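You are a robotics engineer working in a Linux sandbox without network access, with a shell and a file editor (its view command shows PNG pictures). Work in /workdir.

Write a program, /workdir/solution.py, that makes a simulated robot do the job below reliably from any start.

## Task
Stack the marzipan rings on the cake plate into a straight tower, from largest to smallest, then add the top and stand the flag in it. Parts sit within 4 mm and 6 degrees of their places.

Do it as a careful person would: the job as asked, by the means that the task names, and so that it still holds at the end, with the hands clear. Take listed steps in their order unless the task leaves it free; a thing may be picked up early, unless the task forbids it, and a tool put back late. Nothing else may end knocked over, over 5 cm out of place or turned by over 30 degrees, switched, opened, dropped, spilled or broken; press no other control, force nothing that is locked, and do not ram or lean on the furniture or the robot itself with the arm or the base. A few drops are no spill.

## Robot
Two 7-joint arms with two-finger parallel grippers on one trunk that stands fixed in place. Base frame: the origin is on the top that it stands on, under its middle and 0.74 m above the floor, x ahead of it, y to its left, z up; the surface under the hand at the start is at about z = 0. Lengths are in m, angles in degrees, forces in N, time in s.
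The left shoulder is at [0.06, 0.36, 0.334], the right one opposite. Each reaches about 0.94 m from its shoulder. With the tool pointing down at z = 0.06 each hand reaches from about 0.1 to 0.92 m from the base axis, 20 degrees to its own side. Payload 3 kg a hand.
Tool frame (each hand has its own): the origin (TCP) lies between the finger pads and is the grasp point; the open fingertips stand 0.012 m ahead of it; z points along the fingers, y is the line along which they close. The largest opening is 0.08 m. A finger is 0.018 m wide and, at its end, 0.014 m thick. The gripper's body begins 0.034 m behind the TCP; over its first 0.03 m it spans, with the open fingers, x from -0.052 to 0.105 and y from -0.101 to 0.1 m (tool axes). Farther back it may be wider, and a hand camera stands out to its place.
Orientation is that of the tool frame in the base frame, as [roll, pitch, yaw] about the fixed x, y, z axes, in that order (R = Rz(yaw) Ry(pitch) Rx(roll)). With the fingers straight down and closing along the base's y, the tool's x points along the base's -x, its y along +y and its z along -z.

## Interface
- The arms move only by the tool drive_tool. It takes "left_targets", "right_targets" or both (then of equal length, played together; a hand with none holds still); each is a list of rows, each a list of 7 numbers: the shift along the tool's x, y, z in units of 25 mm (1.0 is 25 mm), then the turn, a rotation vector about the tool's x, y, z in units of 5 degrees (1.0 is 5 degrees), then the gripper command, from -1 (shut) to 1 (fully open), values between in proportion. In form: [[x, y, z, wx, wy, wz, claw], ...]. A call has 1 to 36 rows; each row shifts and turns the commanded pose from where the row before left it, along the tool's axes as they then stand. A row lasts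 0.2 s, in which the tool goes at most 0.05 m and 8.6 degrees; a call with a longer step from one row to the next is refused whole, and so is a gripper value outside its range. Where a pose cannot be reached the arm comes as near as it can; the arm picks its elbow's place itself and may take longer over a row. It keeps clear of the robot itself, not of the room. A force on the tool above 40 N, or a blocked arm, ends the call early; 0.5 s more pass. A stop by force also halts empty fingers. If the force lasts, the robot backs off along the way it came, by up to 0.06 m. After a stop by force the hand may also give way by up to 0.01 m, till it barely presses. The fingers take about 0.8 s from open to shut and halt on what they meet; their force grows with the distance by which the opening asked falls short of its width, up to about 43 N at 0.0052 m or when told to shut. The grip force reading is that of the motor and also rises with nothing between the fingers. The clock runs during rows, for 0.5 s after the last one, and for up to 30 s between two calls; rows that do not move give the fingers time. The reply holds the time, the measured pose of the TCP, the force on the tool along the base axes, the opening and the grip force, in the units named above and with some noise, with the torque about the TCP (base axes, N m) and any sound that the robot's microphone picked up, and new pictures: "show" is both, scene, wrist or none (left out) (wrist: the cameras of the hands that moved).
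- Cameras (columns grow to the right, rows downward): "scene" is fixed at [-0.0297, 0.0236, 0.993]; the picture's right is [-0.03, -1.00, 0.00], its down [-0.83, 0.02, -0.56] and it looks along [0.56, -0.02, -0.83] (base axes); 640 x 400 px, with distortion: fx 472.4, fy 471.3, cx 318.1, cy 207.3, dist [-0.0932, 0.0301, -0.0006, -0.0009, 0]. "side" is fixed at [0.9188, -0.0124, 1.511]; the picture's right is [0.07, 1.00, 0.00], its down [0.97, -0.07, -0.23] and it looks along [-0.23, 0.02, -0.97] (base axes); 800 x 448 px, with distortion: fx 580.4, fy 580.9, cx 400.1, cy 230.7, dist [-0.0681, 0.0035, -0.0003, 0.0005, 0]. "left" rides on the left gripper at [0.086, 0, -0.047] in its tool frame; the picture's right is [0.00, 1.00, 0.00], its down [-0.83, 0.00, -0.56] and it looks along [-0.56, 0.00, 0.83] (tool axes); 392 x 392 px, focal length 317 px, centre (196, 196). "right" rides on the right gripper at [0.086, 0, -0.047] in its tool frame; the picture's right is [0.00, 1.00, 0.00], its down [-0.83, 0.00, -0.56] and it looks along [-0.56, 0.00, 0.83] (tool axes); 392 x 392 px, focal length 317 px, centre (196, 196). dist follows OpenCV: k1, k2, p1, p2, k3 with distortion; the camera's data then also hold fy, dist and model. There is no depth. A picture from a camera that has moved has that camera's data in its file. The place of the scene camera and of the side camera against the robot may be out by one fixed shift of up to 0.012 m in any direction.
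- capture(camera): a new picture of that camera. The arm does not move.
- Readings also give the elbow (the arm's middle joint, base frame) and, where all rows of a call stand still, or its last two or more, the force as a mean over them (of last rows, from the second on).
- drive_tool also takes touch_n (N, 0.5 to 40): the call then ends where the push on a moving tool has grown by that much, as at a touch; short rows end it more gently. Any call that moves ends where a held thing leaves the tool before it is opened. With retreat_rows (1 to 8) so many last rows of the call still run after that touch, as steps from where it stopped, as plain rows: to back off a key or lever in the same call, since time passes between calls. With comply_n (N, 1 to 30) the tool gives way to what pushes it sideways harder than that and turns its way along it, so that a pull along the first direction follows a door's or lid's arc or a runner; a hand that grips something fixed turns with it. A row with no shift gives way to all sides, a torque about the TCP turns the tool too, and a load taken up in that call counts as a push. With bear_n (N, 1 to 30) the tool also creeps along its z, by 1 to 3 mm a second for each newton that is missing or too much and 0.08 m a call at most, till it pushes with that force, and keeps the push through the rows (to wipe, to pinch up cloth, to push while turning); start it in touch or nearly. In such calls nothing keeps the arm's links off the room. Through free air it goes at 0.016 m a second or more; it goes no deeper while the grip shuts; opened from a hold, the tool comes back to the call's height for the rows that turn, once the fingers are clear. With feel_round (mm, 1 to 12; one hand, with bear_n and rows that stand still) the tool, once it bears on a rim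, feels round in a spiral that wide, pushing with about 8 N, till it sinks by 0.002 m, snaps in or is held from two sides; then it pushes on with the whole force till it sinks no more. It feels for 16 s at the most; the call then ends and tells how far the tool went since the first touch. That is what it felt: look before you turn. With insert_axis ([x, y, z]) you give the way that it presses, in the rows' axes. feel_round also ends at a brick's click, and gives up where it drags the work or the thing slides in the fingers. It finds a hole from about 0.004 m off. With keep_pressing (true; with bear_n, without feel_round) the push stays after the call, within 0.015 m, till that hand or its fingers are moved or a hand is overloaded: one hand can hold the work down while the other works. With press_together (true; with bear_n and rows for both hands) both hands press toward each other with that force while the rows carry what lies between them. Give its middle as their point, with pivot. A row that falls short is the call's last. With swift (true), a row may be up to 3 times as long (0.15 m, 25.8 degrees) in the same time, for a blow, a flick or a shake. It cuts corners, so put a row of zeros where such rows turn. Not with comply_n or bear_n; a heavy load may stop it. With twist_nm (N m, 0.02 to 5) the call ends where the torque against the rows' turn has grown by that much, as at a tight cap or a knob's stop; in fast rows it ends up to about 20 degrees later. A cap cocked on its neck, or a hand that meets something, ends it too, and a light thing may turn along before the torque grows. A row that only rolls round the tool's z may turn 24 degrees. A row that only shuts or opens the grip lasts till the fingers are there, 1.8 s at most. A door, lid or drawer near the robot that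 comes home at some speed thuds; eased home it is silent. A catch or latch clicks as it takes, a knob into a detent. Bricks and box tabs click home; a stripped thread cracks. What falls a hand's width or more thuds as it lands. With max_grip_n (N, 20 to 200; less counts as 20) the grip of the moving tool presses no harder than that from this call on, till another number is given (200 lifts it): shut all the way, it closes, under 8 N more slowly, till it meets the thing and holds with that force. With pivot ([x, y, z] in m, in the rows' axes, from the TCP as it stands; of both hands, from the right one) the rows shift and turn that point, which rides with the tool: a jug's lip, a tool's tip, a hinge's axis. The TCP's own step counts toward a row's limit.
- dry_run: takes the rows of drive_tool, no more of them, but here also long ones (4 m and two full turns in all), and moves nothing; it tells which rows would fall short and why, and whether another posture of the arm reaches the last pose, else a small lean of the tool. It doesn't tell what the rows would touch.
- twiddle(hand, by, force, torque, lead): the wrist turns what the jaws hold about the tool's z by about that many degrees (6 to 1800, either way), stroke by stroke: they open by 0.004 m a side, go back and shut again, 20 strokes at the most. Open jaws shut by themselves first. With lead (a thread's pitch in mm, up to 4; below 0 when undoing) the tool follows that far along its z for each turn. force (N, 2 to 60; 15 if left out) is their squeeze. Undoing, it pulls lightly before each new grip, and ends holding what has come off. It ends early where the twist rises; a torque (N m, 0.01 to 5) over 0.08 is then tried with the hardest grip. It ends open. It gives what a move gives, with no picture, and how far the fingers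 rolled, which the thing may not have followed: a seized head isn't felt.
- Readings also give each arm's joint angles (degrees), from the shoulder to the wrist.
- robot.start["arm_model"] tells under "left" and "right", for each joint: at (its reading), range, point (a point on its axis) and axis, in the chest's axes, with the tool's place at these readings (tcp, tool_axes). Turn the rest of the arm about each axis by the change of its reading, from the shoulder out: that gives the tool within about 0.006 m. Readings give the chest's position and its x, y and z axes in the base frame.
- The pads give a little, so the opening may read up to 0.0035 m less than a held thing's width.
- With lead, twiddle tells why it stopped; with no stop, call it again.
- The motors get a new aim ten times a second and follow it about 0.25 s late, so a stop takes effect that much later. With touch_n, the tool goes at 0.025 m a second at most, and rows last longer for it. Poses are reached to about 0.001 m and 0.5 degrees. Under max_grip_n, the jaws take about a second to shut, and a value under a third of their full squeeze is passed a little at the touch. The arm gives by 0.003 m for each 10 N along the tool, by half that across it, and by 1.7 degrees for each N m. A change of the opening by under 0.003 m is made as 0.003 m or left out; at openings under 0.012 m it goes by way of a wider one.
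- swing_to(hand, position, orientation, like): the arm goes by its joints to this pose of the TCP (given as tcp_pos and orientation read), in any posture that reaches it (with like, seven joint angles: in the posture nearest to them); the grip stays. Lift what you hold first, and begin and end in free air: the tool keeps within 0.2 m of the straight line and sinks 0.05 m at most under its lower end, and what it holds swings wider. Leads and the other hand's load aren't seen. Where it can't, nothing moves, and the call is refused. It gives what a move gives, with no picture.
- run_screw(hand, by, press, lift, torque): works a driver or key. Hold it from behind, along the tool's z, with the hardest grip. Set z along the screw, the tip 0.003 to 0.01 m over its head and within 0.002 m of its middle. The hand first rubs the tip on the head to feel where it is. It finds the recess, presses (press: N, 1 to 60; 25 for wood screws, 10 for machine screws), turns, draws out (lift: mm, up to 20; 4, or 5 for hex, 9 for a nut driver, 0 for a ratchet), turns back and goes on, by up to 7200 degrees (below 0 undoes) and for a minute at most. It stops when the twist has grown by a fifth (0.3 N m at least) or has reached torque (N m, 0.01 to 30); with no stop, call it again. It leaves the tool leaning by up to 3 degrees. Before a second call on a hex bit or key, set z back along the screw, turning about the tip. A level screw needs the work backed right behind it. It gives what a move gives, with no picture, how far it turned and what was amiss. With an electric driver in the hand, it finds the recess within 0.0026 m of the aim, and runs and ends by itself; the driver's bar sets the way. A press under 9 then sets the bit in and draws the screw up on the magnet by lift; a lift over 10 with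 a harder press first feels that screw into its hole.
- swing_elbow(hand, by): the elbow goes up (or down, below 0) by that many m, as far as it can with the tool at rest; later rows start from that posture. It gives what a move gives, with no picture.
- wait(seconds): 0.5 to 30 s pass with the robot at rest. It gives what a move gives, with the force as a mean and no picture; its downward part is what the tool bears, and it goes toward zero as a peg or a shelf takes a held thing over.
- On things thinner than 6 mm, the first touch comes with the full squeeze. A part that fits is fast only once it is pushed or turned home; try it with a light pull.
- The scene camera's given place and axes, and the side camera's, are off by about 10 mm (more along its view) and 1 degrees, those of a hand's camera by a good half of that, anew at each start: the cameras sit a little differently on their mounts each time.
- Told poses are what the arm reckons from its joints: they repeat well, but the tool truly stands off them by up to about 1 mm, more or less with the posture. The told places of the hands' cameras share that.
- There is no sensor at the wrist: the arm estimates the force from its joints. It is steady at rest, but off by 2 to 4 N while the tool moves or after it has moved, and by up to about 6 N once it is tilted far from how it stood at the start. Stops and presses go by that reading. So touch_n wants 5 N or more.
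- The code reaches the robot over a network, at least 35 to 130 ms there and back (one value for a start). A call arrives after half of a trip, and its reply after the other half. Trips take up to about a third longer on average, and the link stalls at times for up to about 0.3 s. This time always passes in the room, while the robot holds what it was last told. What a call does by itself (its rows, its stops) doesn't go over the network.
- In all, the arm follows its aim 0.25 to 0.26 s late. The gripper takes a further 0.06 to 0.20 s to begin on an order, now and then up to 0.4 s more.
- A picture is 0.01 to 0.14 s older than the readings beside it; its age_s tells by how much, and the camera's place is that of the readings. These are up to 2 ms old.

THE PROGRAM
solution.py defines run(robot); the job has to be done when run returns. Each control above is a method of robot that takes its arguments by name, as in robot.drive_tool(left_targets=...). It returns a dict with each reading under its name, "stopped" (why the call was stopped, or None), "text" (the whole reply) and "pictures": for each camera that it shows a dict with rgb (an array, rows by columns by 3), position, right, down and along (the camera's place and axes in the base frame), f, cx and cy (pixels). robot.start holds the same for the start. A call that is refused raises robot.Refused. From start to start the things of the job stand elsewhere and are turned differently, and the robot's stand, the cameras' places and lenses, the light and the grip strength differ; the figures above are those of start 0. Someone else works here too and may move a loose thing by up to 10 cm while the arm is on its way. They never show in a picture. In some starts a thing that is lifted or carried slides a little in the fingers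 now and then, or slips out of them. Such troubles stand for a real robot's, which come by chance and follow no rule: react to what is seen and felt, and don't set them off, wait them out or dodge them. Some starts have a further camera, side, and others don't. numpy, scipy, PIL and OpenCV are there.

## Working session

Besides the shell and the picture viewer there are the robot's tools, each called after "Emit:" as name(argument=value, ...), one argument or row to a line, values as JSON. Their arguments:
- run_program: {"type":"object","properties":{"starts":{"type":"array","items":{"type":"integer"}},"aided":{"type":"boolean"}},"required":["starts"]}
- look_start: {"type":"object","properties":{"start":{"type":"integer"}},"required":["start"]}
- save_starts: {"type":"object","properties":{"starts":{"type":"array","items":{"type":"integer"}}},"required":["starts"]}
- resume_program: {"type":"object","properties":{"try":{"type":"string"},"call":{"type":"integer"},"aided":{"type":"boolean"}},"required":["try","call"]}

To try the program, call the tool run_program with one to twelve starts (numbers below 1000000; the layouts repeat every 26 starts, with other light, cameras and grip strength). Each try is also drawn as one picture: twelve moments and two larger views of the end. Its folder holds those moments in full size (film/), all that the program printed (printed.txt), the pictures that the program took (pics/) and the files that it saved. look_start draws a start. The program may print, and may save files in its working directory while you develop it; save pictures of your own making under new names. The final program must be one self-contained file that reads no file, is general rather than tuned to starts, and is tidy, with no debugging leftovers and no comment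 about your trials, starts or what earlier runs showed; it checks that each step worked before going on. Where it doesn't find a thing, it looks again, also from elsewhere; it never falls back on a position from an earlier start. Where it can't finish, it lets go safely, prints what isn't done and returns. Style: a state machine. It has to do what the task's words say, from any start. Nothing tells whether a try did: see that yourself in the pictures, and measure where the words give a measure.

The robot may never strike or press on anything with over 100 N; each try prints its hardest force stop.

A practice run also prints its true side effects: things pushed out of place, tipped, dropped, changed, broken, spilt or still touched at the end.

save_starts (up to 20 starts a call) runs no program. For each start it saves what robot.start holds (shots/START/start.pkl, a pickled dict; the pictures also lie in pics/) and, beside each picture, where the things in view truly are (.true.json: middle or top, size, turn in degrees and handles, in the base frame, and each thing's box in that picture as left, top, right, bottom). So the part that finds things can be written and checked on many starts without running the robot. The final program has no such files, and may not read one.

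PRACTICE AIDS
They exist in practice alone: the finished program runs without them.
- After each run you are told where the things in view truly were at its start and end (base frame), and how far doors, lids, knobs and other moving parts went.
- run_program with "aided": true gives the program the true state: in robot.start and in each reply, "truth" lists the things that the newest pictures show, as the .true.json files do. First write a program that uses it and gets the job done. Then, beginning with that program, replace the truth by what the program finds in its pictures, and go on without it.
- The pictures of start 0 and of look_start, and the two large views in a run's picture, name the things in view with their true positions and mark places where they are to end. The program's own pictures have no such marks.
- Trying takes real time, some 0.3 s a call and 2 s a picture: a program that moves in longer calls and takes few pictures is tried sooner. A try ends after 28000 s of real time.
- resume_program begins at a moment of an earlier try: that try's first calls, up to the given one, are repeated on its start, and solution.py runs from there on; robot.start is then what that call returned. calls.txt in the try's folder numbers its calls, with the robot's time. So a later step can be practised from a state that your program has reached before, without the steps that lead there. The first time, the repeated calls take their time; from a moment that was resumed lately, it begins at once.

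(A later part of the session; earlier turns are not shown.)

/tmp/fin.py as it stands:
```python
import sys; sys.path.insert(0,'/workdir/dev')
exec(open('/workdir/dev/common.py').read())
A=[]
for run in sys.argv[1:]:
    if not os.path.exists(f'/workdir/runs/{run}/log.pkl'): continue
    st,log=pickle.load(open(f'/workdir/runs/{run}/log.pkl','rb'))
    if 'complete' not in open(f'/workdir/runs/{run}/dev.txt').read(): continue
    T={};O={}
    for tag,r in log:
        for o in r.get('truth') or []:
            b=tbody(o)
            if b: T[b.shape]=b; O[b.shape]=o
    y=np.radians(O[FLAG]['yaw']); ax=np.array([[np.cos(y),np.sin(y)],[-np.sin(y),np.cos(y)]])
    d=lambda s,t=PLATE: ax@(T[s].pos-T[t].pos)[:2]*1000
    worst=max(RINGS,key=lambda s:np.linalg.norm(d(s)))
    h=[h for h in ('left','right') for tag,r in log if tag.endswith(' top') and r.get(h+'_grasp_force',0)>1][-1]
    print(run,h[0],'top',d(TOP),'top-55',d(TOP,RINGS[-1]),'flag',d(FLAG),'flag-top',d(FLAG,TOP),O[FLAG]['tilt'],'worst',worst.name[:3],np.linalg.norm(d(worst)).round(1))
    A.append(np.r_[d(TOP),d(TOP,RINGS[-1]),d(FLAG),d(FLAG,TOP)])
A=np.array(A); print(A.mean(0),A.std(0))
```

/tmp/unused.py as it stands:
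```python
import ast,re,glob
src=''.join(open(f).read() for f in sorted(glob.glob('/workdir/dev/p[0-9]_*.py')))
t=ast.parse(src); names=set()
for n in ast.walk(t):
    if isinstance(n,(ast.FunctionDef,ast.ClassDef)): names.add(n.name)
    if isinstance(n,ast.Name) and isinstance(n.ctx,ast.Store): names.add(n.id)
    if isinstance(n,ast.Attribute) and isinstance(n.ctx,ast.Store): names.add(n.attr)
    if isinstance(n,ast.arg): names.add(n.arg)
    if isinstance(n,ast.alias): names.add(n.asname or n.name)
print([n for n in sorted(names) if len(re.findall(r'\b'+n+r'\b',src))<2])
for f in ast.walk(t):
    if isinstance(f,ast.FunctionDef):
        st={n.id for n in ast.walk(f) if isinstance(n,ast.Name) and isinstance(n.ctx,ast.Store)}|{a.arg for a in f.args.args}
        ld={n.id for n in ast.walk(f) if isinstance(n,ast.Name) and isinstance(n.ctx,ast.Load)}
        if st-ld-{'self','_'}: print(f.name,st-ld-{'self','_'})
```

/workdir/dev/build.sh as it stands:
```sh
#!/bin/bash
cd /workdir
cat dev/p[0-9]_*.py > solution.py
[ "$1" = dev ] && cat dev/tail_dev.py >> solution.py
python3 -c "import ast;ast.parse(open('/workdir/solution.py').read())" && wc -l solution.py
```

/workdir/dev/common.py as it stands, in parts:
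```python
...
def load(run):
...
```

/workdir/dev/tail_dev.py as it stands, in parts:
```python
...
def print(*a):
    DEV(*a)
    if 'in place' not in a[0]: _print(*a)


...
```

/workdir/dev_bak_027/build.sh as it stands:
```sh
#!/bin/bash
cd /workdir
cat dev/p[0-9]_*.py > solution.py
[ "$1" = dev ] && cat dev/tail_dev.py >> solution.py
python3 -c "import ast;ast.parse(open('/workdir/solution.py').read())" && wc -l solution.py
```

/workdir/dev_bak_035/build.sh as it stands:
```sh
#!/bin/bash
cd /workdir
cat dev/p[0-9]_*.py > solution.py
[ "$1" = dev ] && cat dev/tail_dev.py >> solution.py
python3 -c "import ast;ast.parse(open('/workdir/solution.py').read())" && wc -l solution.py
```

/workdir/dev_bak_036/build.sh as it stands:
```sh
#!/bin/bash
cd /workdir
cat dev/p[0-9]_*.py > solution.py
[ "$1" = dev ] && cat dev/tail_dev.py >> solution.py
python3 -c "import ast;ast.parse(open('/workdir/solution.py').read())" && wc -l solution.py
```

Emit:
run_program(
  starts=[95,96,97,98,99,100,101,102],
  aided=true,
)

```text
start 95: the program ran to its end; ended at 409 s after 172 calls; force stops 0; side effects: none; picture: runs/038_start95/film.png
truly, at the start (base frame, m): blue-rimmed cake plate middle [0.52, -0.003, 0.02], turned 88.0 degrees; marzipan ring middle [0.398, -0.355, 0.02], turned -79.0 degrees; marzipan ring middle [0.48, 0.183, 0.02], turned 88.0 degrees; marzipan ring middle [0.628, -0.406, 0.02], turned 91.0 degrees; marzipan ring middle [0.474, 0.416, 0.02], turned 174.0 degrees; marzipan ring middle [0.474, -0.199, 0.02], turned 91.0 degrees; marzipan ring middle [0.634, 0.36, 0.02], turned 53.0 degrees; marzipan ring middle [0.614, -0.211, 0.02], turned 88.0 degrees; marzipan ring middle [0.609, 0.219, 0.02], turned -179.0 degrees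; marzipan ring middle [0.686, -0.133, 0.02], turned 88.0 degrees; marzipan ring middle [0.708, 0.245, 0.02], turned -7.0 degrees; marzipan top middle [0.648, 0.125, 0.024], turned -18.0 degrees; cake flag middle [0.692, 0.063, 0.064], turned 88.0 degrees; cake board middle [0.565, -0.004, 0.013], turned 88.0 degrees
truly, at the end (base frame, m): blue-rimmed cake plate middle [0.52, -0.003, 0.02], turned 88.0 degrees; marzipan ring middle [0.52, -0.002, 0.031], turned -79.0 degrees; marzipan ring middle [0.52, -0.003, 0.048], turned 88.0 degrees; marzipan ring middle [0.52, -0.003, 0.065], turned 92.0 degrees; marzipan ring middle [0.521, -0.003, 0.082], turned 177.0 degrees; marzipan ring middle [0.521, -0.003, 0.099], turned 90.0 degrees; marzipan ring middle [0.519, -0.002, 0.116], turned 51.0 degrees; marzipan ring middle [0.52, -0.004, 0.133], turned 88.0 degrees; marzipan ring middle [0.52, -0.004, 0.15], turned 178.0 degrees; marzipan ring middle [0.52, -0.002, 0.167], turned 89.0 degrees; marzipan ring middle [0.521, -0.003, 0.184], turned -7.0 degrees; marzipan top middle [0.52, -0.004, 0.205], turned -15.0 degrees; cake flag middle [0.52, 0.02, 0.248], turned 88.0 degrees
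truly, parts that move: gift tray left inner wall turns from 90 (shut) to 0 (open) degrees: -0 at the start, -0 to -0 on the way, -0 at the end; settle lid turns from 0 (shut) to 97 (open) degrees: -0 at the start, -0 to -0 on the way, -0 at the end
The tower is complete.

start 96: the program ran to its end; ended at 426 s after 171 calls; force stops 0; side effects: none; picture: runs/038_start96/film.png
truly, at the start (base frame, m): blue-rimmed cake plate middle [0.473, -0.012, 0.02], turned 90.0 degrees; marzipan ring middle [0.401, -0.359, 0.02], turned -175.0 degrees; marzipan ring middle [0.426, 0.173, 0.02], turned 90.0 degrees; marzipan ring middle [0.586, -0.444, 0.019], turned 10.0 degrees; marzipan ring middle [0.458, 0.412, 0.02], turned 154.0 degrees; marzipan ring middle [0.419, -0.192, 0.02], turned 90.0 degrees; marzipan ring middle [0.623, 0.427, 0.018], turned 155.0 degrees; marzipan ring middle [0.562, -0.273, 0.02], turned 156.0 degrees; marzipan ring middle [0.673, 0.24, 0.02], turned 21.0 degrees; marzipan ring middle [0.679, -0.182, 0.02], turned -115.0 degrees; marzipan ring middle [0.692, 0.127, 0.018], turned -93.0 degrees; marzipan top middle [0.644, -0.014, 0.024], turned -172.0 degrees; cake flag middle [0.642, 0.061, 0.064], turned 90.0 degrees; cake board middle [0.518, -0.011, 0.013], turned 90.0 degrees
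truly, at the end (base frame, m): blue-rimmed cake plate middle [0.473, -0.012, 0.02], turned 90.0 degrees; marzipan ring middle [0.472, -0.011, 0.031], turned -175.0 degrees; marzipan ring middle [0.472, -0.012, 0.048], turned 60.0 degrees; marzipan ring middle [0.472, -0.011, 0.065], turned 9.0 degrees; marzipan ring middle [0.472, -0.012, 0.082], turned 154.0 degrees; marzipan ring middle [0.472, -0.012, 0.099], turned 89.0 degrees; marzipan ring middle [0.472, -0.012, 0.116], turned 155.0 degrees; marzipan ring middle [0.472, -0.013, 0.133], turned 156.0 degrees; marzipan ring middle [0.472, -0.013, 0.15], turned 21.0 degrees; marzipan ring middle [0.472, -0.013, 0.167], turned -115.0 degrees; marzipan ring middle [0.473, -0.013, 0.184], turned -123.0 degrees; marzipan top middle [0.472, -0.013, 0.205], turned -172.0 degrees; cake flag middle [0.471, 0.01, 0.248], turned 91.0 degrees
The tower is complete.

start 97: the program ran to its end; ended at 425 s after 173 calls; force stops 0; side effects: none; picture: runs/038_start97/film.png
truly, at the start (base frame, m): blue-rimmed cake plate middle [0.473, 0.014, 0.02], turned 88.0 degrees; marzipan ring middle [0.337, -0.341, 0.019], turned 169.0 degrees; marzipan ring middle [0.434, 0.201, 0.02], turned 88.0 degrees; marzipan ring middle [0.569, -0.405, 0.02], turned 178.0 degrees; marzipan ring middle [0.369, 0.406, 0.02], turned -164.0 degrees; marzipan ring middle [0.413, -0.164, 0.02], turned 88.0 degrees; marzipan ring middle [0.56, 0.386, 0.02], turned -87.0 degrees; marzipan ring middle [0.567, -0.193, 0.02], turned 88.0 degrees; marzipan ring middle [0.681, 0.245, 0.02], turned -81.0 degrees; marzipan ring middle [0.679, -0.233, 0.02], turned -15.0 degrees; marzipan ring middle [0.666, 0.367, 0.02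], turned 130.0 degrees; marzipan top middle [0.669, -0.059, 0.024], turned -154.0 degrees; cake flag middle [0.645, 0.08, 0.064], turned 88.0 degrees; cake board middle [0.518, 0.013, 0.013], turned 88.0 degrees
truly, at the end (base frame, m): blue-rimmed cake plate middle [0.473, 0.014, 0.02], turned 88.0 degrees; marzipan ring middle [0.473, 0.013, 0.031], turned 139.0 degrees; marzipan ring middle [0.473, 0.014, 0.048], turned 103.0 degrees; marzipan ring middle [0.473, 0.015, 0.065], turned 179.0 degrees; marzipan ring middle [0.473, 0.014, 0.082], turned 179.0 degrees; marzipan ring middle [0.473, 0.014, 0.099], turned 89.0 degrees; marzipan ring middle [0.473, 0.015, 0.116], turned -87.0 degrees; marzipan ring middle [0.473, 0.014, 0.133], turned 88.0 degrees; marzipan ring middle [0.472, 0.015, 0.15], turned -81.0 degrees; marzipan ring middle [0.472, 0.015, 0.167], turned -13.0 degrees; marzipan ring middle [0.472, 0.016, 0.184], turned 132.0 degrees; marzipan top middle [0.473, 0.013, 0.205], turned -152.0 degrees; cake flag middle [0.474, 0.036, 0.248], turned 88.0 degrees
truly, parts that move: gift tray left inner wall turns from 90 (shut) to 0 (open) degrees: -0 at the start, -0 to -0 on the way, -0 at the end; settle lid turns from 0 (shut) to 97 (open) degrees: -0 at the start, -0 to -0 on the way, -0 at the end
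The tower is complete.

start 98: the program ran to its end; ended at 442 s after 178 calls; force stops 0; side effects: none; picture: runs/038_start98/film.png
truly, at the start (base frame, m): blue-rimmed cake plate middle [0.469, 0.055, 0.02], turned 91.0 degrees; marzipan ring middle [0.386, -0.281, 0.02], turned -4.0 degrees; marzipan ring middle [0.422, 0.24, 0.02], turned 91.0 degrees; marzipan ring middle [0.623, -0.355, 0.02], turned -176.0 degrees; marzipan ring middle [0.351, 0.411, 0.02], turned -90.0 degrees; marzipan ring middle [0.416, -0.125, 0.02], turned 91.0 degrees; marzipan ring middle [0.539, 0.377, 0.02], turned 88.0 degrees; marzipan ring middle [0.677, -0.201, 0.02], turned 64.0 degrees; marzipan ring middle [0.548, 0.239, 0.02], turned 95.0 degrees; marzipan ring middle [0.573, -0.141, 0.02], turned -180.0 degrees; marzipan ring middle [0.69, 0.307, 0.017], turned -31.0 degrees; marzipan top middle [0.699, 0.028, 0.019], turned -162.0 degrees; cake flag middle [0.639, 0.128, 0.064], turned 91.0 degrees; cake board middle [0.514, 0.056, 0.013], turned 91.0 degrees; ring cake leaflet middle [0.2, 0.028, 0.133], turned 92.0 degrees
truly, at the end (base frame, m): blue-rimmed cake plate middle [0.469, 0.055, 0.02], turned 91.0 degrees; marzipan ring middle [0.469, 0.055, 0.031], turned -4.0 degrees; marzipan ring middle [0.47, 0.054, 0.048], turned 104.0 degrees; marzipan ring middle [0.47, 0.055, 0.065], turned -176.0 degrees; marzipan ring middle [0.469, 0.055, 0.082], turned -91.0 degrees; marzipan ring middle [0.469, 0.055, 0.099], turned 89.0 degrees; marzipan ring middle [0.469, 0.055, 0.116], turned 89.0 degrees; marzipan ring middle [0.469, 0.055, 0.133], turned 63.0 degrees; marzipan ring middle [0.469, 0.055, 0.15], turned 96.0 degrees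; marzipan ring middle [0.47, 0.055, 0.167], turned -180.0 degrees; marzipan ring middle [0.468, 0.056, 0.184], turned -31.0 degrees; marzipan top middle [0.469, 0.054, 0.205], turned -179.0 degrees; cake flag middle [0.469, 0.078, 0.248], turned 90.0 degrees
135 mm ring: the two views of it disagree
The tower is complete.

start 99: the program ran to its end; ended at 422 s after 174 calls; force stops 0; side effects: none; picture: runs/038_start99/film.png
truly, at the start (base frame, m): blue-rimmed cake plate middle [0.48, 0.004, 0.02], turned 89.0 degrees; marzipan ring middle [0.392, -0.349, 0.02], turned -154.0 degrees; marzipan ring middle [0.437, 0.189, 0.02], turned 89.0 degrees; marzipan ring middle [0.606, -0.373, 0.02], turned 77.0 degrees; marzipan ring middle [0.345, 0.356, 0.017], turned 78.0 degrees; marzipan ring middle [0.423, -0.176, 0.02], turned 89.0 degrees; marzipan ring middle [0.54, 0.401, 0.02], turned -90.0 degrees; marzipan ring middle [0.578, -0.202, 0.02], turned 89.0 degrees; marzipan ring middle [0.609, 0.277, 0.02], turned 168.0 degrees; marzipan ring middle [0.682, -0.193, 0.02], turned 158.0 degrees; marzipan ring middle [0.66, -0.084, 0.02], turned 176.0 degrees; marzipan top middle [0.664, -0.009, 0.024], turned 150.0 degrees; cake flag middle [0.65, 0.073, 0.064], turned 89.0 degrees; cake board middle [0.525, 0.003, 0.013], turned 89.0 degrees
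truly, at the end (base frame, m): blue-rimmed cake plate middle [0.48, 0.004, 0.02], turned 89.0 degrees; marzipan ring middle [0.479, 0.004, 0.031], turned -150.0 degrees; marzipan ring middle [0.481, 0.004, 0.048], turned 105.0 degrees; marzipan ring middle [0.48, 0.004, 0.065], turned 78.0 degrees; marzipan ring middle [0.482, 0.003, 0.082], turned 49.0 degrees; marzipan ring middle [0.48, 0.004, 0.099], turned 89.0 degrees; marzipan ring middle [0.48, 0.004, 0.116], turned -91.0 degrees; marzipan ring middle [0.48, 0.004, 0.133], turned 89.0 degrees; marzipan ring middle [0.48, 0.005, 0.15], turned 168.0 degrees; marzipan ring middle [0.48, 0.003, 0.167], turned 158.0 degrees; marzipan ring middle [0.48, 0.004, 0.184], turned 176.0 degrees; marzipan top middle [0.481, 0.002, 0.205], turned 150.0 degrees; cake flag middle [0.481, 0.026, 0.248], turned 90.0 degrees
125 mm ring: the two views of it disagree
The tower is complete.

start 100: the program ran to its end; ended at 440 s after 176 calls; force stops 0; side effects: none; picture: runs/038_start100/film.png
truly, at the start (base frame, m): blue-rimmed cake plate middle [0.474, -0.064, 0.02], turned 88.0 degrees; marzipan ring middle [0.419, -0.453, 0.02], turned 104.0 degrees; marzipan ring middle [0.435, 0.122, 0.02], turned 88.0 degrees; marzipan ring middle [0.636, -0.464, 0.02], turned -34.0 degrees; marzipan ring middle [0.431, 0.363, 0.02], turned -82.0 degrees; marzipan ring middle [0.413, -0.242, 0.02], turned 88.0 degrees; marzipan ring middle [0.634, 0.335, 0.02], turned -17.0 degrees; marzipan ring middle [0.534, -0.241, 0.02], turned 95.0 degrees; marzipan ring middle [0.601, 0.162, 0.02], turned 88.0 degrees; marzipan ring middle [0.687, -0.198, 0.019], turned 1.0 degrees; marzipan ring middle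 [0.633, 0.066, 0.02], turned 88.0 degrees; marzipan top middle [0.698, -0.114, 0.02], turned 130.0 degrees; cake flag middle [0.646, 0.002, 0.064], turned 88.0 degrees; cake board middle [0.519, -0.065, 0.013], turned 88.0 degrees; ring cake leaflet middle [0.176, -0.025, 0.133], turned 92.0 degrees
truly, at the end (base frame, m): blue-rimmed cake plate middle [0.474, -0.064, 0.02], turned 88.0 degrees; marzipan ring middle [0.473, -0.064, 0.031], turned 105.0 degrees; marzipan ring middle [0.474, -0.064, 0.048], turned 103.0 degrees; marzipan ring middle [0.474, -0.064, 0.065], turned -34.0 degrees; marzipan ring middle [0.473, -0.063, 0.082], turned -83.0 degrees; marzipan ring middle [0.474, -0.065, 0.099], turned 88.0 degrees; marzipan ring middle [0.473, -0.064, 0.116], turned -16.0 degrees; marzipan ring middle [0.473, -0.064, 0.133], turned 94.0 degrees; marzipan ring middle [0.473, -0.064, 0.15], turned 87.0 degrees; marzipan ring middle [0.473, -0.064, 0.167], turned 2.0 degrees; marzipan ring middle [0.475, -0.065, 0.184], turned 88.0 degrees; marzipan top middle [0.474, -0.066, 0.205], turned 164.0 degrees; cake flag middle [0.475, -0.042, 0.248], turned 89.0 degrees
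truly, parts that move: settle lid turns from 0 (shut) to 97 (open) degrees: -0 at the start, -0 to -0 on the way, -0 at the end
75 mm ring: the two views of it disagree
The tower is complete.

start 101: the program ran to its end; ended at 421 s after 172 calls; force stops 0; side effects: none; picture: runs/038_start101/film.png
truly, at the start (base frame, m): blue-rimmed cake plate middle [0.463, 0.035, 0.02], turned 89.0 degrees; marzipan ring middle [0.393, -0.329, 0.02], turned 165.0 degrees; marzipan ring middle [0.433, 0.268, 0.02], turned -77.0 degrees; marzipan ring middle [0.637, -0.303, 0.02], turned -3.0 degrees; marzipan ring middle [0.458, 0.468, 0.019], turned 36.0 degrees; marzipan ring middle [0.406, -0.144, 0.02], turned 89.0 degrees; marzipan ring middle [0.648, 0.395, 0.02], turned -9.0 degrees; marzipan ring middle [0.56, -0.171, 0.02], turned 89.0 degrees; marzipan ring middle [0.658, 0.278, 0.02], turned -98.0 degrees; marzipan ring middle [0.654, -0.106, 0.02], turned 10.0 degrees; marzipan ring middle [0.564, 0.246, 0.02], turned -13.0 degrees; marzipan top middle [0.627, 0.034, 0.024], turned 40.0 degrees; cake flag middle [0.634, 0.104, 0.064], turned 89.0 degrees; cake board middle [0.508, 0.035, 0.013], turned 89.0 degrees
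truly, at the end (base frame, m): blue-rimmed cake plate middle [0.463, 0.035, 0.02], turned 89.0 degrees; marzipan ring middle [0.462, 0.035, 0.031], turned 165.0 degrees; marzipan ring middle [0.462, 0.035, 0.048], turned -77.0 degrees; marzipan ring middle [0.463, 0.034, 0.065], turned -2.0 degrees; marzipan ring middle [0.463, 0.036, 0.082], turned 37.0 degrees; marzipan ring middle [0.463, 0.035, 0.099], turned 89.0 degrees; marzipan ring middle [0.463, 0.035, 0.116], turned -8.0 degrees; marzipan ring middle [0.463, 0.035, 0.133], turned 89.0 degrees; marzipan ring middle [0.463, 0.036, 0.15], turned -99.0 degrees; marzipan ring middle [0.463, 0.034, 0.167], turned 10.0 degrees; marzipan ring middle [0.463, 0.035, 0.184], turned -9.0 degrees; marzipan top middle [0.462, 0.034, 0.205], turned 40.0 degrees; cake flag middle [0.463, 0.057, 0.248], turned 88.0 degrees
truly, parts that move: settle lid turns from 0 (shut) to 97 (open) degrees: -0 at the start, -0 to -0 on the way, -0 at the end
The tower is complete.

start 102: the program ran to its end; ended at 433 s after 174 calls; force stops 0; side effects: none; picture: runs/038_start102/film.png
truly, at the start (base frame, m): blue-rimmed cake plate middle [0.471, 0.015, 0.02], turned 90.0 degrees; marzipan ring middle [0.445, -0.401, 0.02], turned 176.0 degrees; marzipan ring middle [0.427, 0.2, 0.02], turned 90.0 degrees; marzipan ring middle [0.633, -0.396, 0.02], turned -114.0 degrees; marzipan ring middle [0.326, 0.39, 0.016], turned -81.0 degrees; marzipan ring middle [0.448, -0.16, 0.02], turned -72.0 degrees; marzipan ring middle [0.593, 0.447, 0.019], turned 153.0 degrees; marzipan ring middle [0.595, -0.24, 0.02], turned -2.0 degrees; marzipan ring middle [0.589, 0.212, 0.02], turned 176.0 degrees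; marzipan ring middle [0.671, -0.086, 0.02], turned 123.0 degrees; marzipan ring middle [0.684, 0.209, 0.02], turned -128.0 degrees; marzipan top middle [0.618, 0.002, 0.024], turned -85.0 degrees; cake flag middle [0.641, 0.085, 0.064], turned 90.0 degrees; cake board middle [0.516, 0.014, 0.013], turned 90.0 degrees
truly, at the end (base frame, m): blue-rimmed cake plate middle [0.471, 0.015, 0.02], turned 90.0 degrees; marzipan ring middle [0.471, 0.014, 0.031], turned 176.0 degrees; marzipan ring middle [0.472, 0.014, 0.048], turned 104.0 degrees; marzipan ring middle [0.471, 0.014, 0.065], turned -113.0 degrees; marzipan ring middle [0.47, 0.014, 0.082], turned -82.0 degrees; marzipan ring middle [0.47, 0.014, 0.099], turned -72.0 degrees; marzipan ring middle [0.471, 0.015, 0.116], turned 159.0 degrees; marzipan ring middle [0.47, 0.013, 0.133], turned -2.0 degrees; marzipan ring middle [0.471, 0.015, 0.15], turned 175.0 degrees; marzipan ring middle [0.47, 0.014, 0.167], turned 124.0 degrees; marzipan ring middle [0.471, 0.016, 0.184], turned -128.0 degrees; marzipan top middle [0.47, 0.013, 0.205], turned -85.0 degrees; cake flag middle [0.471, 0.037, 0.248], turned 90.0 degrees
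truly, parts that move: settle lid turns from 0 (shut) to 97 (open) degrees: -0 at the start, -0 to -0 on the way, -0 at the end
95 mm ring: the two views of it disagree
The tower is complete.
```

```bash
cd /workdir; python3 /tmp/fin.py $(ls runs | grep -E '^038'); for r in runs/038*; do echo $r; grep "^miss" $r/dev.txt; done; grep -n -B5 -A6 "two views" runs/038_start98/dev.txt | cut -c1-250
```

```text
038_start100 r top [-2.   -0.03] top-55 [-1.02  0.98] flag [ 2.01 -0.62] flag-top [ 4.01 -0.58] 5 worst 115 1.4
038_start101 l top [-1.03  0.96] top-55 [-1.03  0.96] flag [1.99 0.77] flag-top [ 3.02 -0.2 ] 5 worst 145 1.0
038_start102 l top [-2.  1.] top-55 [-3.  1.] flag [2. 0.] flag-top [ 4. -1.] 5 worst 85  2.2
038_start95 l top [-1.   -0.03] top-55 [-1.03  0.96] flag [2.99 0.8 ] flag-top [3.99 0.84] 4 worst 95  1.4
038_start96 r top [-0.98  1.02] top-55 [0.02 1.  ] flag [2.03 1.62] flag-top [3.01 0.6 ] 5 worst 145 1.4
038_start97 r top [-1.   -0.03] top-55 [-2.96 -1.1 ] flag [ 2.02 -0.23] flag-top [ 3.02 -0.2 ] 4 worst 55  2.2
038_start98 l top [-1. -0.] top-55 [-2. -1.] flag [3. 0.] flag-top [4. 0.] 5 worst 135 1.4
038_start99 r top [-2. -1.] top-55 [-2. -1.] flag [ 2. -1.] flag-top [4. 0.] 4 worst 115 2.2
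[-1.38  0.23 -1.63  0.23  2.25  0.17  3.63 -0.07] [0.48 0.66 0.98 0.98 0.43 0.79 0.48 0.55]
runs/038_start100
miss [-0.5  0.5] pole-top [-1. -1.] share 0.88 seen 0.68 True
miss [-0.5  0.5] pole-top [ 0.2 -0.1] share 0.81 seen 0.67 True
runs/038_start101
miss [ 0.5 -0.2] pole-top [-0.7  1.1] share 0.85 seen 0.66 True
miss [ 0.6 -0.5] pole-top [ 0.  -0.3] share 0.76 seen 0.39 True
runs/038_start102
miss [0.5 0.1] pole-top [-1.4  0.8] share 0.82 seen 0.72 True
miss [ 0.5 -0.1] pole-top [-0.1  0.2] share 0.83 seen 0.45 True
runs/038_start95
miss [-0.1 -0.6] pole-top [-0.6  0.9] share 0.83 seen 0.69 True
miss [-0.2 -0.9] pole-top [ 0.3 -0.3] share 0.77 seen 0.47 True
miss [ 0.1 -0.5] pole-top [-0.1 -0.6] share 0.79 seen 0.46 True
runs/038_start96
miss [ 0.3 -0.6] pole-top [-0.2  2.6] share 0.86 seen 0.72 True
miss [ 0.5 -0.3] pole-top [-0.2 -0.6] share 0.85 seen 0.68 True
runs/038_start97
miss [0.1 1.4] pole-top [-1.2  1. ] share 0.89 seen 0.70 True
miss [-0.1  0.6] pole-top [ 0.5 -0.8] share 0.86 seen 0.45 True
runs/038_start98
miss [-0.2 -0. ] pole-top [ 0.8 -1.1] share 0.77 seen 0.75 True
miss [-0.1  0. ] pole-top [ 0.3 -0.2] share 0.83 seen 0.45 True
runs/038_start99
miss [0.2 0.2] pole-top [-0.3 -0.1] share 0.81 seen 0.71 True
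miss [-0.3 -0.1] pole-top [-0.1 -0.1] share 0.71 seen 0.40 True
27-   [28] t=96.8 cpu=0.1 verify/look/travel 145 mm ring r 6 p=[0.4491, 0.0321, 0.1556] o=[-179.9, 0.1, -130.3] F=[0.9, -0.4, -3.7] gap=0.0797 0.1 q=[25, 17, 20, 127, -9, 38, 2] 
28-145 mm ring: in place, 0.6 mm and 0.3 degrees off
29-   [29] t=101.2 cpu=0.6 inspect/look/use/travel 135 mm ring r 16 p=[0.6619, -0.4589, 0.3343] o=[-179.8, -0.3, -179.9] F=[-0.6, 2.9, -3.1] gap=0.0797 0.2 q=[-5, 11, -5, 104, 1, 65, -10] 
30-   [30] t=104.2 cpu=0.1 inspect/look/travel 135 mm ring l 12 p=[0.397, 0.281, 0.1675] o=[179.9, 0.2, 120.1] F=[2.3, 0.1, 1.7] gap=0.0801 0.1 q=[17, -17, -4, 166, -2, 31, -45] 
31-   [31] t=106.3 cpu=0.4 inspect/travel 135 mm ring l 6 p=[0.4714, 0.2687, 0.0705] o=[-180.0, 0.2, 120.2] F=[0.6, -0.8, 1.3] gap=0.0337 0.1 q=[17, 13, -4, 152, 3, 16, -50]  MOVED 135 mm ring [0.422 0.24  0.02 ]->[0.408 0.213 0.02 ] tilt 0
32:135 mm ring: the two views of it disagree
33-   [32] t=108.3 cpu=0.2 recover 135 mm ring l 6 p=[0.4717, 0.2687, 0.1103] o=[-180.0, 0.2, 120.2] F=[0.3, -1.4, -1.0] gap=0.0337 0.1 q=[17, 5, -4, 152, 1, 22, -48] 
34-   [33] t=110.5 cpu=0.5 inspect/look/travel 135 mm ring l 6 p=[0.3965, 0.2813, 0.1679] o=[179.8, -0.1, 119.8] F=[3.0, -1.1, -0.6] gap=0.0801 0.0 q=[17, -17, -4, 166, -2, 31, -45] 
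35-   [34] t=112.8 cpu=0.5 inspect/travel 135 mm ring l 6 p=[0.4577, 0.2412, 0.0709] o=[179.9, -0.1, 119.8] F=[1.5, -0.4, 0.9] gap=0.034 0.0 q=[19, 12, -2, 153, 1, 15, -44] 
36-   [35] t=115.8 cpu=0.2 grasp/take 135 mm ring l 11 p=[0.4567, 0.2416, 0.0262] o=[-179.7, 0.1, 119.8] F=[1.4, -1.9, 2.1] gap=0.034 0.1 q=[17, 21, 0, 151, 2, 9, -46] 
37-   [36] t=117.6 cpu=0.0 grasp/take 135 mm ring l 3 p=[0.4567, 0.2417, 0.0263] o=[-179.7, 0.2, 120.2] F=[1.5, -1.5, 2.2] gap=0.0172 8.8 q=[17, 20, 0, 151, 2, 8, -45] 
38-   [38] t=119.3 cpu=0.1 grasp 135 mm ring l 5 p=[0.4566, 0.2422, 0.0604] o=[-179.7, 0.1, 120.2] F=[2.2, -0.7, -1.8] gap=0.017 8.3 q=[17, 14, 0, 153, 2, 14, -45]  held true [ -0.3 -57.5   6.7] tilt 0 est [ -0.  -58.    6.5]
```

```bash
cd /workdir; sed -n 330,512p dev/p2_vision.py; python3 - <<'E'
import pickle,glob,numpy as np,collections
F=collections.defaultdict(list)
for d in glob.glob('/workdir/runs/038*'):
    st,log=pickle.load(open(d+'/log.pkl','rb')); m=collections.defaultdict(float)
    for tag,r in log:
        if r['snap']['load']: m[r['snap']['load'][0]]=max(m[r['snap']['load'][0]],r.get('left_grasp_force',0),r.get('right_grasp_force',0))
    for k,v in m.items(): F[k].append(v)
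for k,v in F.items(): print(k,sorted(v))
E
```

```text
               for swing in sorted(range(-40, 41, 4), key=abs)]
    return best_match([picture], guesses, belief._replace(tilt=(0.7, 3, 1)), others, WIDE[1:])


class Imprint:
    """A ring's icing as seen when it is gripped, to follow it in the fingers.

    A slide is six numbers: a shift and a rotation vector in the tool frame.
    """

    SPREAD = np.array([5 * MM, 2 * MM, 5 * MM, 0.1, 0.2, 0.07])
    SLIDES = np.array(list(product(np.arange(-9, 10, 1.5) * MM, [0], np.arange(-3, 13, 1.5) * MM,
                                   np.arange(-3, 4) * 0.07, np.arange(-4, 5) * 0.09, [0])))

    def __init__(self, picture, load):
        self.body, self.slide = load, np.zeros(6)
        body = load.carried(TOOL, picture.tool)
        rays = picture.rays(3)
        points, hit = body.struck(picture.pose.pos, rays.reshape(-1, 3))
        hit = (hit & picture.shows(points)).reshape(rays.shape[:2]).astype(np.uint8)
        inner = cv2.erode(hit, np.ones((5, 5))).ravel() > 0
        self.points = picture.tool.local(points[inner])
        self.looks = [self.sample(picture, image, self.slide, self.points)
                      for image in self.images(picture)]

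    @staticmethod
    def images(picture):
        image = picture.channel("icing", 1)
        return [cv2.GaussianBlur(image, (0, 0), blur) for blur in (3, 1)]

    @staticmethod
    def sample(picture, image, slides, points):
        """The image at the points after each slide, with mean 0 and spread 1."""
        moved = points @ np.swapaxes(rotation(slides[..., 3:]), -1, -2) + slides[..., None, :3]
        pixels = picture.project(picture.tool.world(moved))[0]
        values = map_coordinates(image, [pixels[..., 1], pixels[..., 0]], order=1, mode="nearest")
        values -= values.mean(axis=-1, keepdims=True)
        return values / (values.std(axis=-1, keepdims=True) + 1e-6)

    def follow(self, picture):
        """The part as it now lies in the tool frame, or None if it is not recognised."""
        images = self.images(picture)
        seen = np.flatnonzero(picture.shows(picture.tool.world(self.points), 0))

        def refine(slide):
            for image, look in zip(images, self.looks):
                def misses(scaled):
                    values = self.sample(picture, image, scaled * self.SPREAD, self.points[seen])
                    return np.concatenate([np.tanh(values - look[seen]) / 2, scaled])

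                slide = least_squares(misses, slide / self.SPREAD, diff_step=1e-3,
                                      xtol=1e-3).x * self.SPREAD
            values = self.sample(picture, images[1], slide, self.points[seen])
            return np.mean(values * self.looks[1][seen]), slide

        likeness, slide = refine(self.slide)
        if likeness < 0.85:
            few = seen[::len(seen) // 300 + 1]
            rough = self.sample(picture, images[0], self.SLIDES, self.points[few])
            likeliest = self.SLIDES[np.argsort(-rough @ self.looks[0][few])[:6]]
            likeness, slide = max([(likeness, slide), *map(refine, likeliest)],
                                  key=lambda result: result[0])
        if likeness < 0.6:
            return None
        self.slide = slide
        return self.body.carried(TOOL, Pose(slide[:3], rotation(slide[3:])))


def likely_places(picture, shape, z, count):
    """Places on the level z where the picture looks most like the shape."""
    probe, cell = shape.probe, 2.5 * MM
    values, places = picture.from_above(probe.channel, z + probe.height, cell)
    rim = int(max(probe.lows) / cell) + 2
    padded = np.pad(values, rim, constant_values=np.nan)

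    def shifted(offset):
        row, column = rim + np.round(offset[:2] / cell).astype(int)
        return padded[row:row + values.shape[0], column:column + values.shape[1]]

    score = np.zeros_like(values)
    for out in spokes(24):
        low = np.max([shifted(out * radius) for radius in probe.lows], axis=0)
        score += np.nan_to_num(np.clip(shifted(out * probe.high) - low, -20, 70)) / 24
    score = cv2.GaussianBlur(score, (0, 0), 1)
    peaks = np.argwhere((score == cv2.dilate(score, np.ones((9, 9)))) & (score > 14))
    peaks = sorted(map(tuple, peaks), key=lambda peak: -score[peak])
    return [places[peak] - UP * probe.height for peak in peaks[:count]]


def iced(picture, ring):
    """Whether the ring shows its iced face.  Its underside is plain."""
    radii = ring.shape.radius - np.arange(5, 12, 2) * MM
    points = ring.frame.world(radii[:, None, None] * spokes(300) + 15 * MM * UP)
    values = picture.read(picture.channel("icing", 1), picture.project(points)[0])
    return np.ptp(np.percentile(values[picture.shows(points)], [50, 95])) > 0.13


def cloth_share(pictures, flag, direction):
    """Share of a cloth flying in this direction that shows red in the pictures."""
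    points = flag.cloth_points(direction)
    red = []
    for picture in pictures:
        pixels = picture.project(points)[0][None]
        values = picture.read(picture.channel("cloth", 1), pixels)[0]
        red.extend(values[picture.shows(points)] > 40)
    return sum(red) / max(len(red), len(points))


def fly_cloth(pictures, flag):
    """Turn the flag's cloth to where the pictures show it; return how much of it they show."""
    directions = spokes(36) @ flag.frame.axes.T
    shares = np.array([cloth_share(pictures, flag, direction) for direction in directions])
    best = np.argmax(shares + (np.roll(shares, 1) + np.roll(shares, -1)) / 2)
    flag.side = directions[best]
    return shares[best]


BOARD_HEIGHT = 11.2 * MM
# The board's corners, measured from the flag holder, which is a part of it.
BOARD = (np.array([-0.295, -0.481]), np.array([0.045, 0.379]))


def board_contrast(picture, board):
    """How clearly the picture shows the edges of a dark board at this pose."""
    corners = np.column_stack([box_corners(*BOARD)[[0, 1, 3, 2]], np.zeros(4)])
    sides = np.roll(corners, -1, axis=0) - corners
    rim = corners + np.linspace(0.05, 0.95, 25)[:, None, None] * sides
    outward = 9 * MM * unit(np.cross(UP, sides))
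    inside, outside = (board.world(rim + k * outward).reshape(-1, 3) for k in (-1, 1))
    inner, outer = (picture.read(picture.rgb, picture.project(points)[0][None])[0]
                    for points in (inside, outside))
    steps = np.minimum(np.linalg.norm(outer - inner, axis=1), 60)
    steps = steps[picture.shows(inside) & picture.shows(outside)]
    return steps.sum() / max(len(steps), 30)


def stray_marzipan(picture, bodies, board, plate):
    """Votes by pixel: for marzipan over the board that is none of the bodies, against all else.

    The middle of the plate has no vote, as it reflects the rings.
    """
    marzipan = (picture.channel("icing", 1) < 0.5) & (picture.channel("warmth", 1) > 20)
    marzipan = cv2.morphologyEx(marzipan.astype(np.uint8), cv2.MORPH_CLOSE, np.ones((5, 5))) > 0
    marzipan = marzipan[::2, ::2]
    eye, rays = picture.pose.pos, picture.rays(2).reshape(-1, 3)
    ground = eye + rays * (BOARD_HEIGHT - eye[2]) / np.minimum(rays[:, 2:], -0.01)
    plain = picture.shows(eye + 0.2 * rays)
    plain &= np.linalg.norm(ground - plate.pos, axis=1) > RINGS[0].radius
    for body in bodies:
        plain &= ~body.covers(eye, eye + rays, 2.5 * MM)
    over_board = box_distance(board.local(ground)[:, :2], *BOARD) < -5 * MM
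    votes = plain * np.where(marzipan.ravel(), over_board, -2.0)
    return cv2.pyrUp(votes.reshape(marzipan.shape))


def find_tumbled(pictures, shape, bodies, board, plate):
    """Find a part that lies any way up, by trying poses against its silhouettes."""
    maps = [stray_marzipan(picture, bodies, board, plate) for picture in pictures]

    def votes(points):
        return np.mean([picture.read(stray, picture.project(points)[0])
                        for picture, stray in zip(pictures, maps)], axis=0)

    random = np.random.default_rng(0)
    cloud = plate.pos + random.uniform([-0.2, -0.2, 0], [0.2, 0.2, 0.25], (800, 800, 3))
    cloud = cloud[votes(cloud) > 0.3]
    if len(cloud) < 30:
        return None
    circles = product(shape.radius - np.array([3, 15]) * MM, (-5 * MM, 5 * MM))
    core = np.concatenate([spokes(12) @ turn("z", 7.5 * k) * radius + z * UP
                           for k, (radius, z) in enumerate(circles)])
    spins = Rotation.random(20000, random).as_matrix()
    middles = random.choice(cloud, len(spins)) - spins @ core[0]
    for scale in 0.7 ** np.arange(9):
        scores = votes(middles[:, None] + core @ spins.swapaxes(1, 2)).mean(axis=1)
        best = np.argsort(-scores)[:100]
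        middle, axis = middles[best[0]], spins[best[0], :, 2]
        middles = middles[best].repeat(30, axis=0) + random.normal(0, 8 * MM * scale, (3000, 3))
        spins = rotation(random.normal(0, 0.25 * scale, (3000, 3))) @ spins[best].repeat(30, axis=0)
    axis = np.copysign(1, axis @ (UP + 0.2 * unit(middle - plate.pos))) * axis
    return Body(shape, middle - 8 * MM * axis, axis) if scores.max() > 0.2 else None


145 mm ring [6.8, 7.3, 7.7, 8.6, 9.4, 10.6, 12.5, 12.9]
135 mm ring [6.0, 6.7, 6.8, 8.3, 8.4, 9.1, 9.6, 11.3]
125 mm ring [5.8, 6.2, 6.9, 7.6, 7.8, 8.6, 10.8, 12.7]
115 mm ring [5.7, 6.9, 9.3, 9.5, 9.7, 10.3, 11.7, 12.1]
105 mm ring [6.9, 7.2, 8.9, 10.8, 11.0, 12.0, 12.0, 12.6]
95 mm ring [6.2, 7.4, 8.3, 9.3, 10.2, 11.6, 13.6, 14.0]
85 mm ring [7.9, 8.8, 9.3, 10.7, 10.9, 13.1, 13.2, 13.5]
75 mm ring [7.8, 9.4, 10.4, 11.9, 13.0, 13.6, 13.8, 14.6]
65 mm ring [6.9, 8.4, 9.1, 9.4, 9.8, 10.4, 10.6, 10.6]
55 mm ring [7.0, 8.7, 9.6, 10.7, 11.0, 11.3, 12.4, 13.8]
top [7.3, 7.4, 9.3, 11.1, 14.1, 14.4, 14.6, 14.6]
flag [16.9, 18.1, 18.8, 18.9, 19.0, 19.3, 19.8, 20.3]
```

```bash
cd /workdir; dev/build.sh; cp -r dev dev_bak_038; python3 /tmp/unused.py; awk 'length>100' solution.py | wc -l; grep -n -i "DEV\|debug\|truth\|open(\|pickle\|start [0-9]\|trial" solution.py; md5sum solution.py; cp solution.py /tmp/final_candidate.py
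```

```text
1866 solution.py
[]
0
b7e40ef9c046ccf6f80acff5b911598d  solution.py
```

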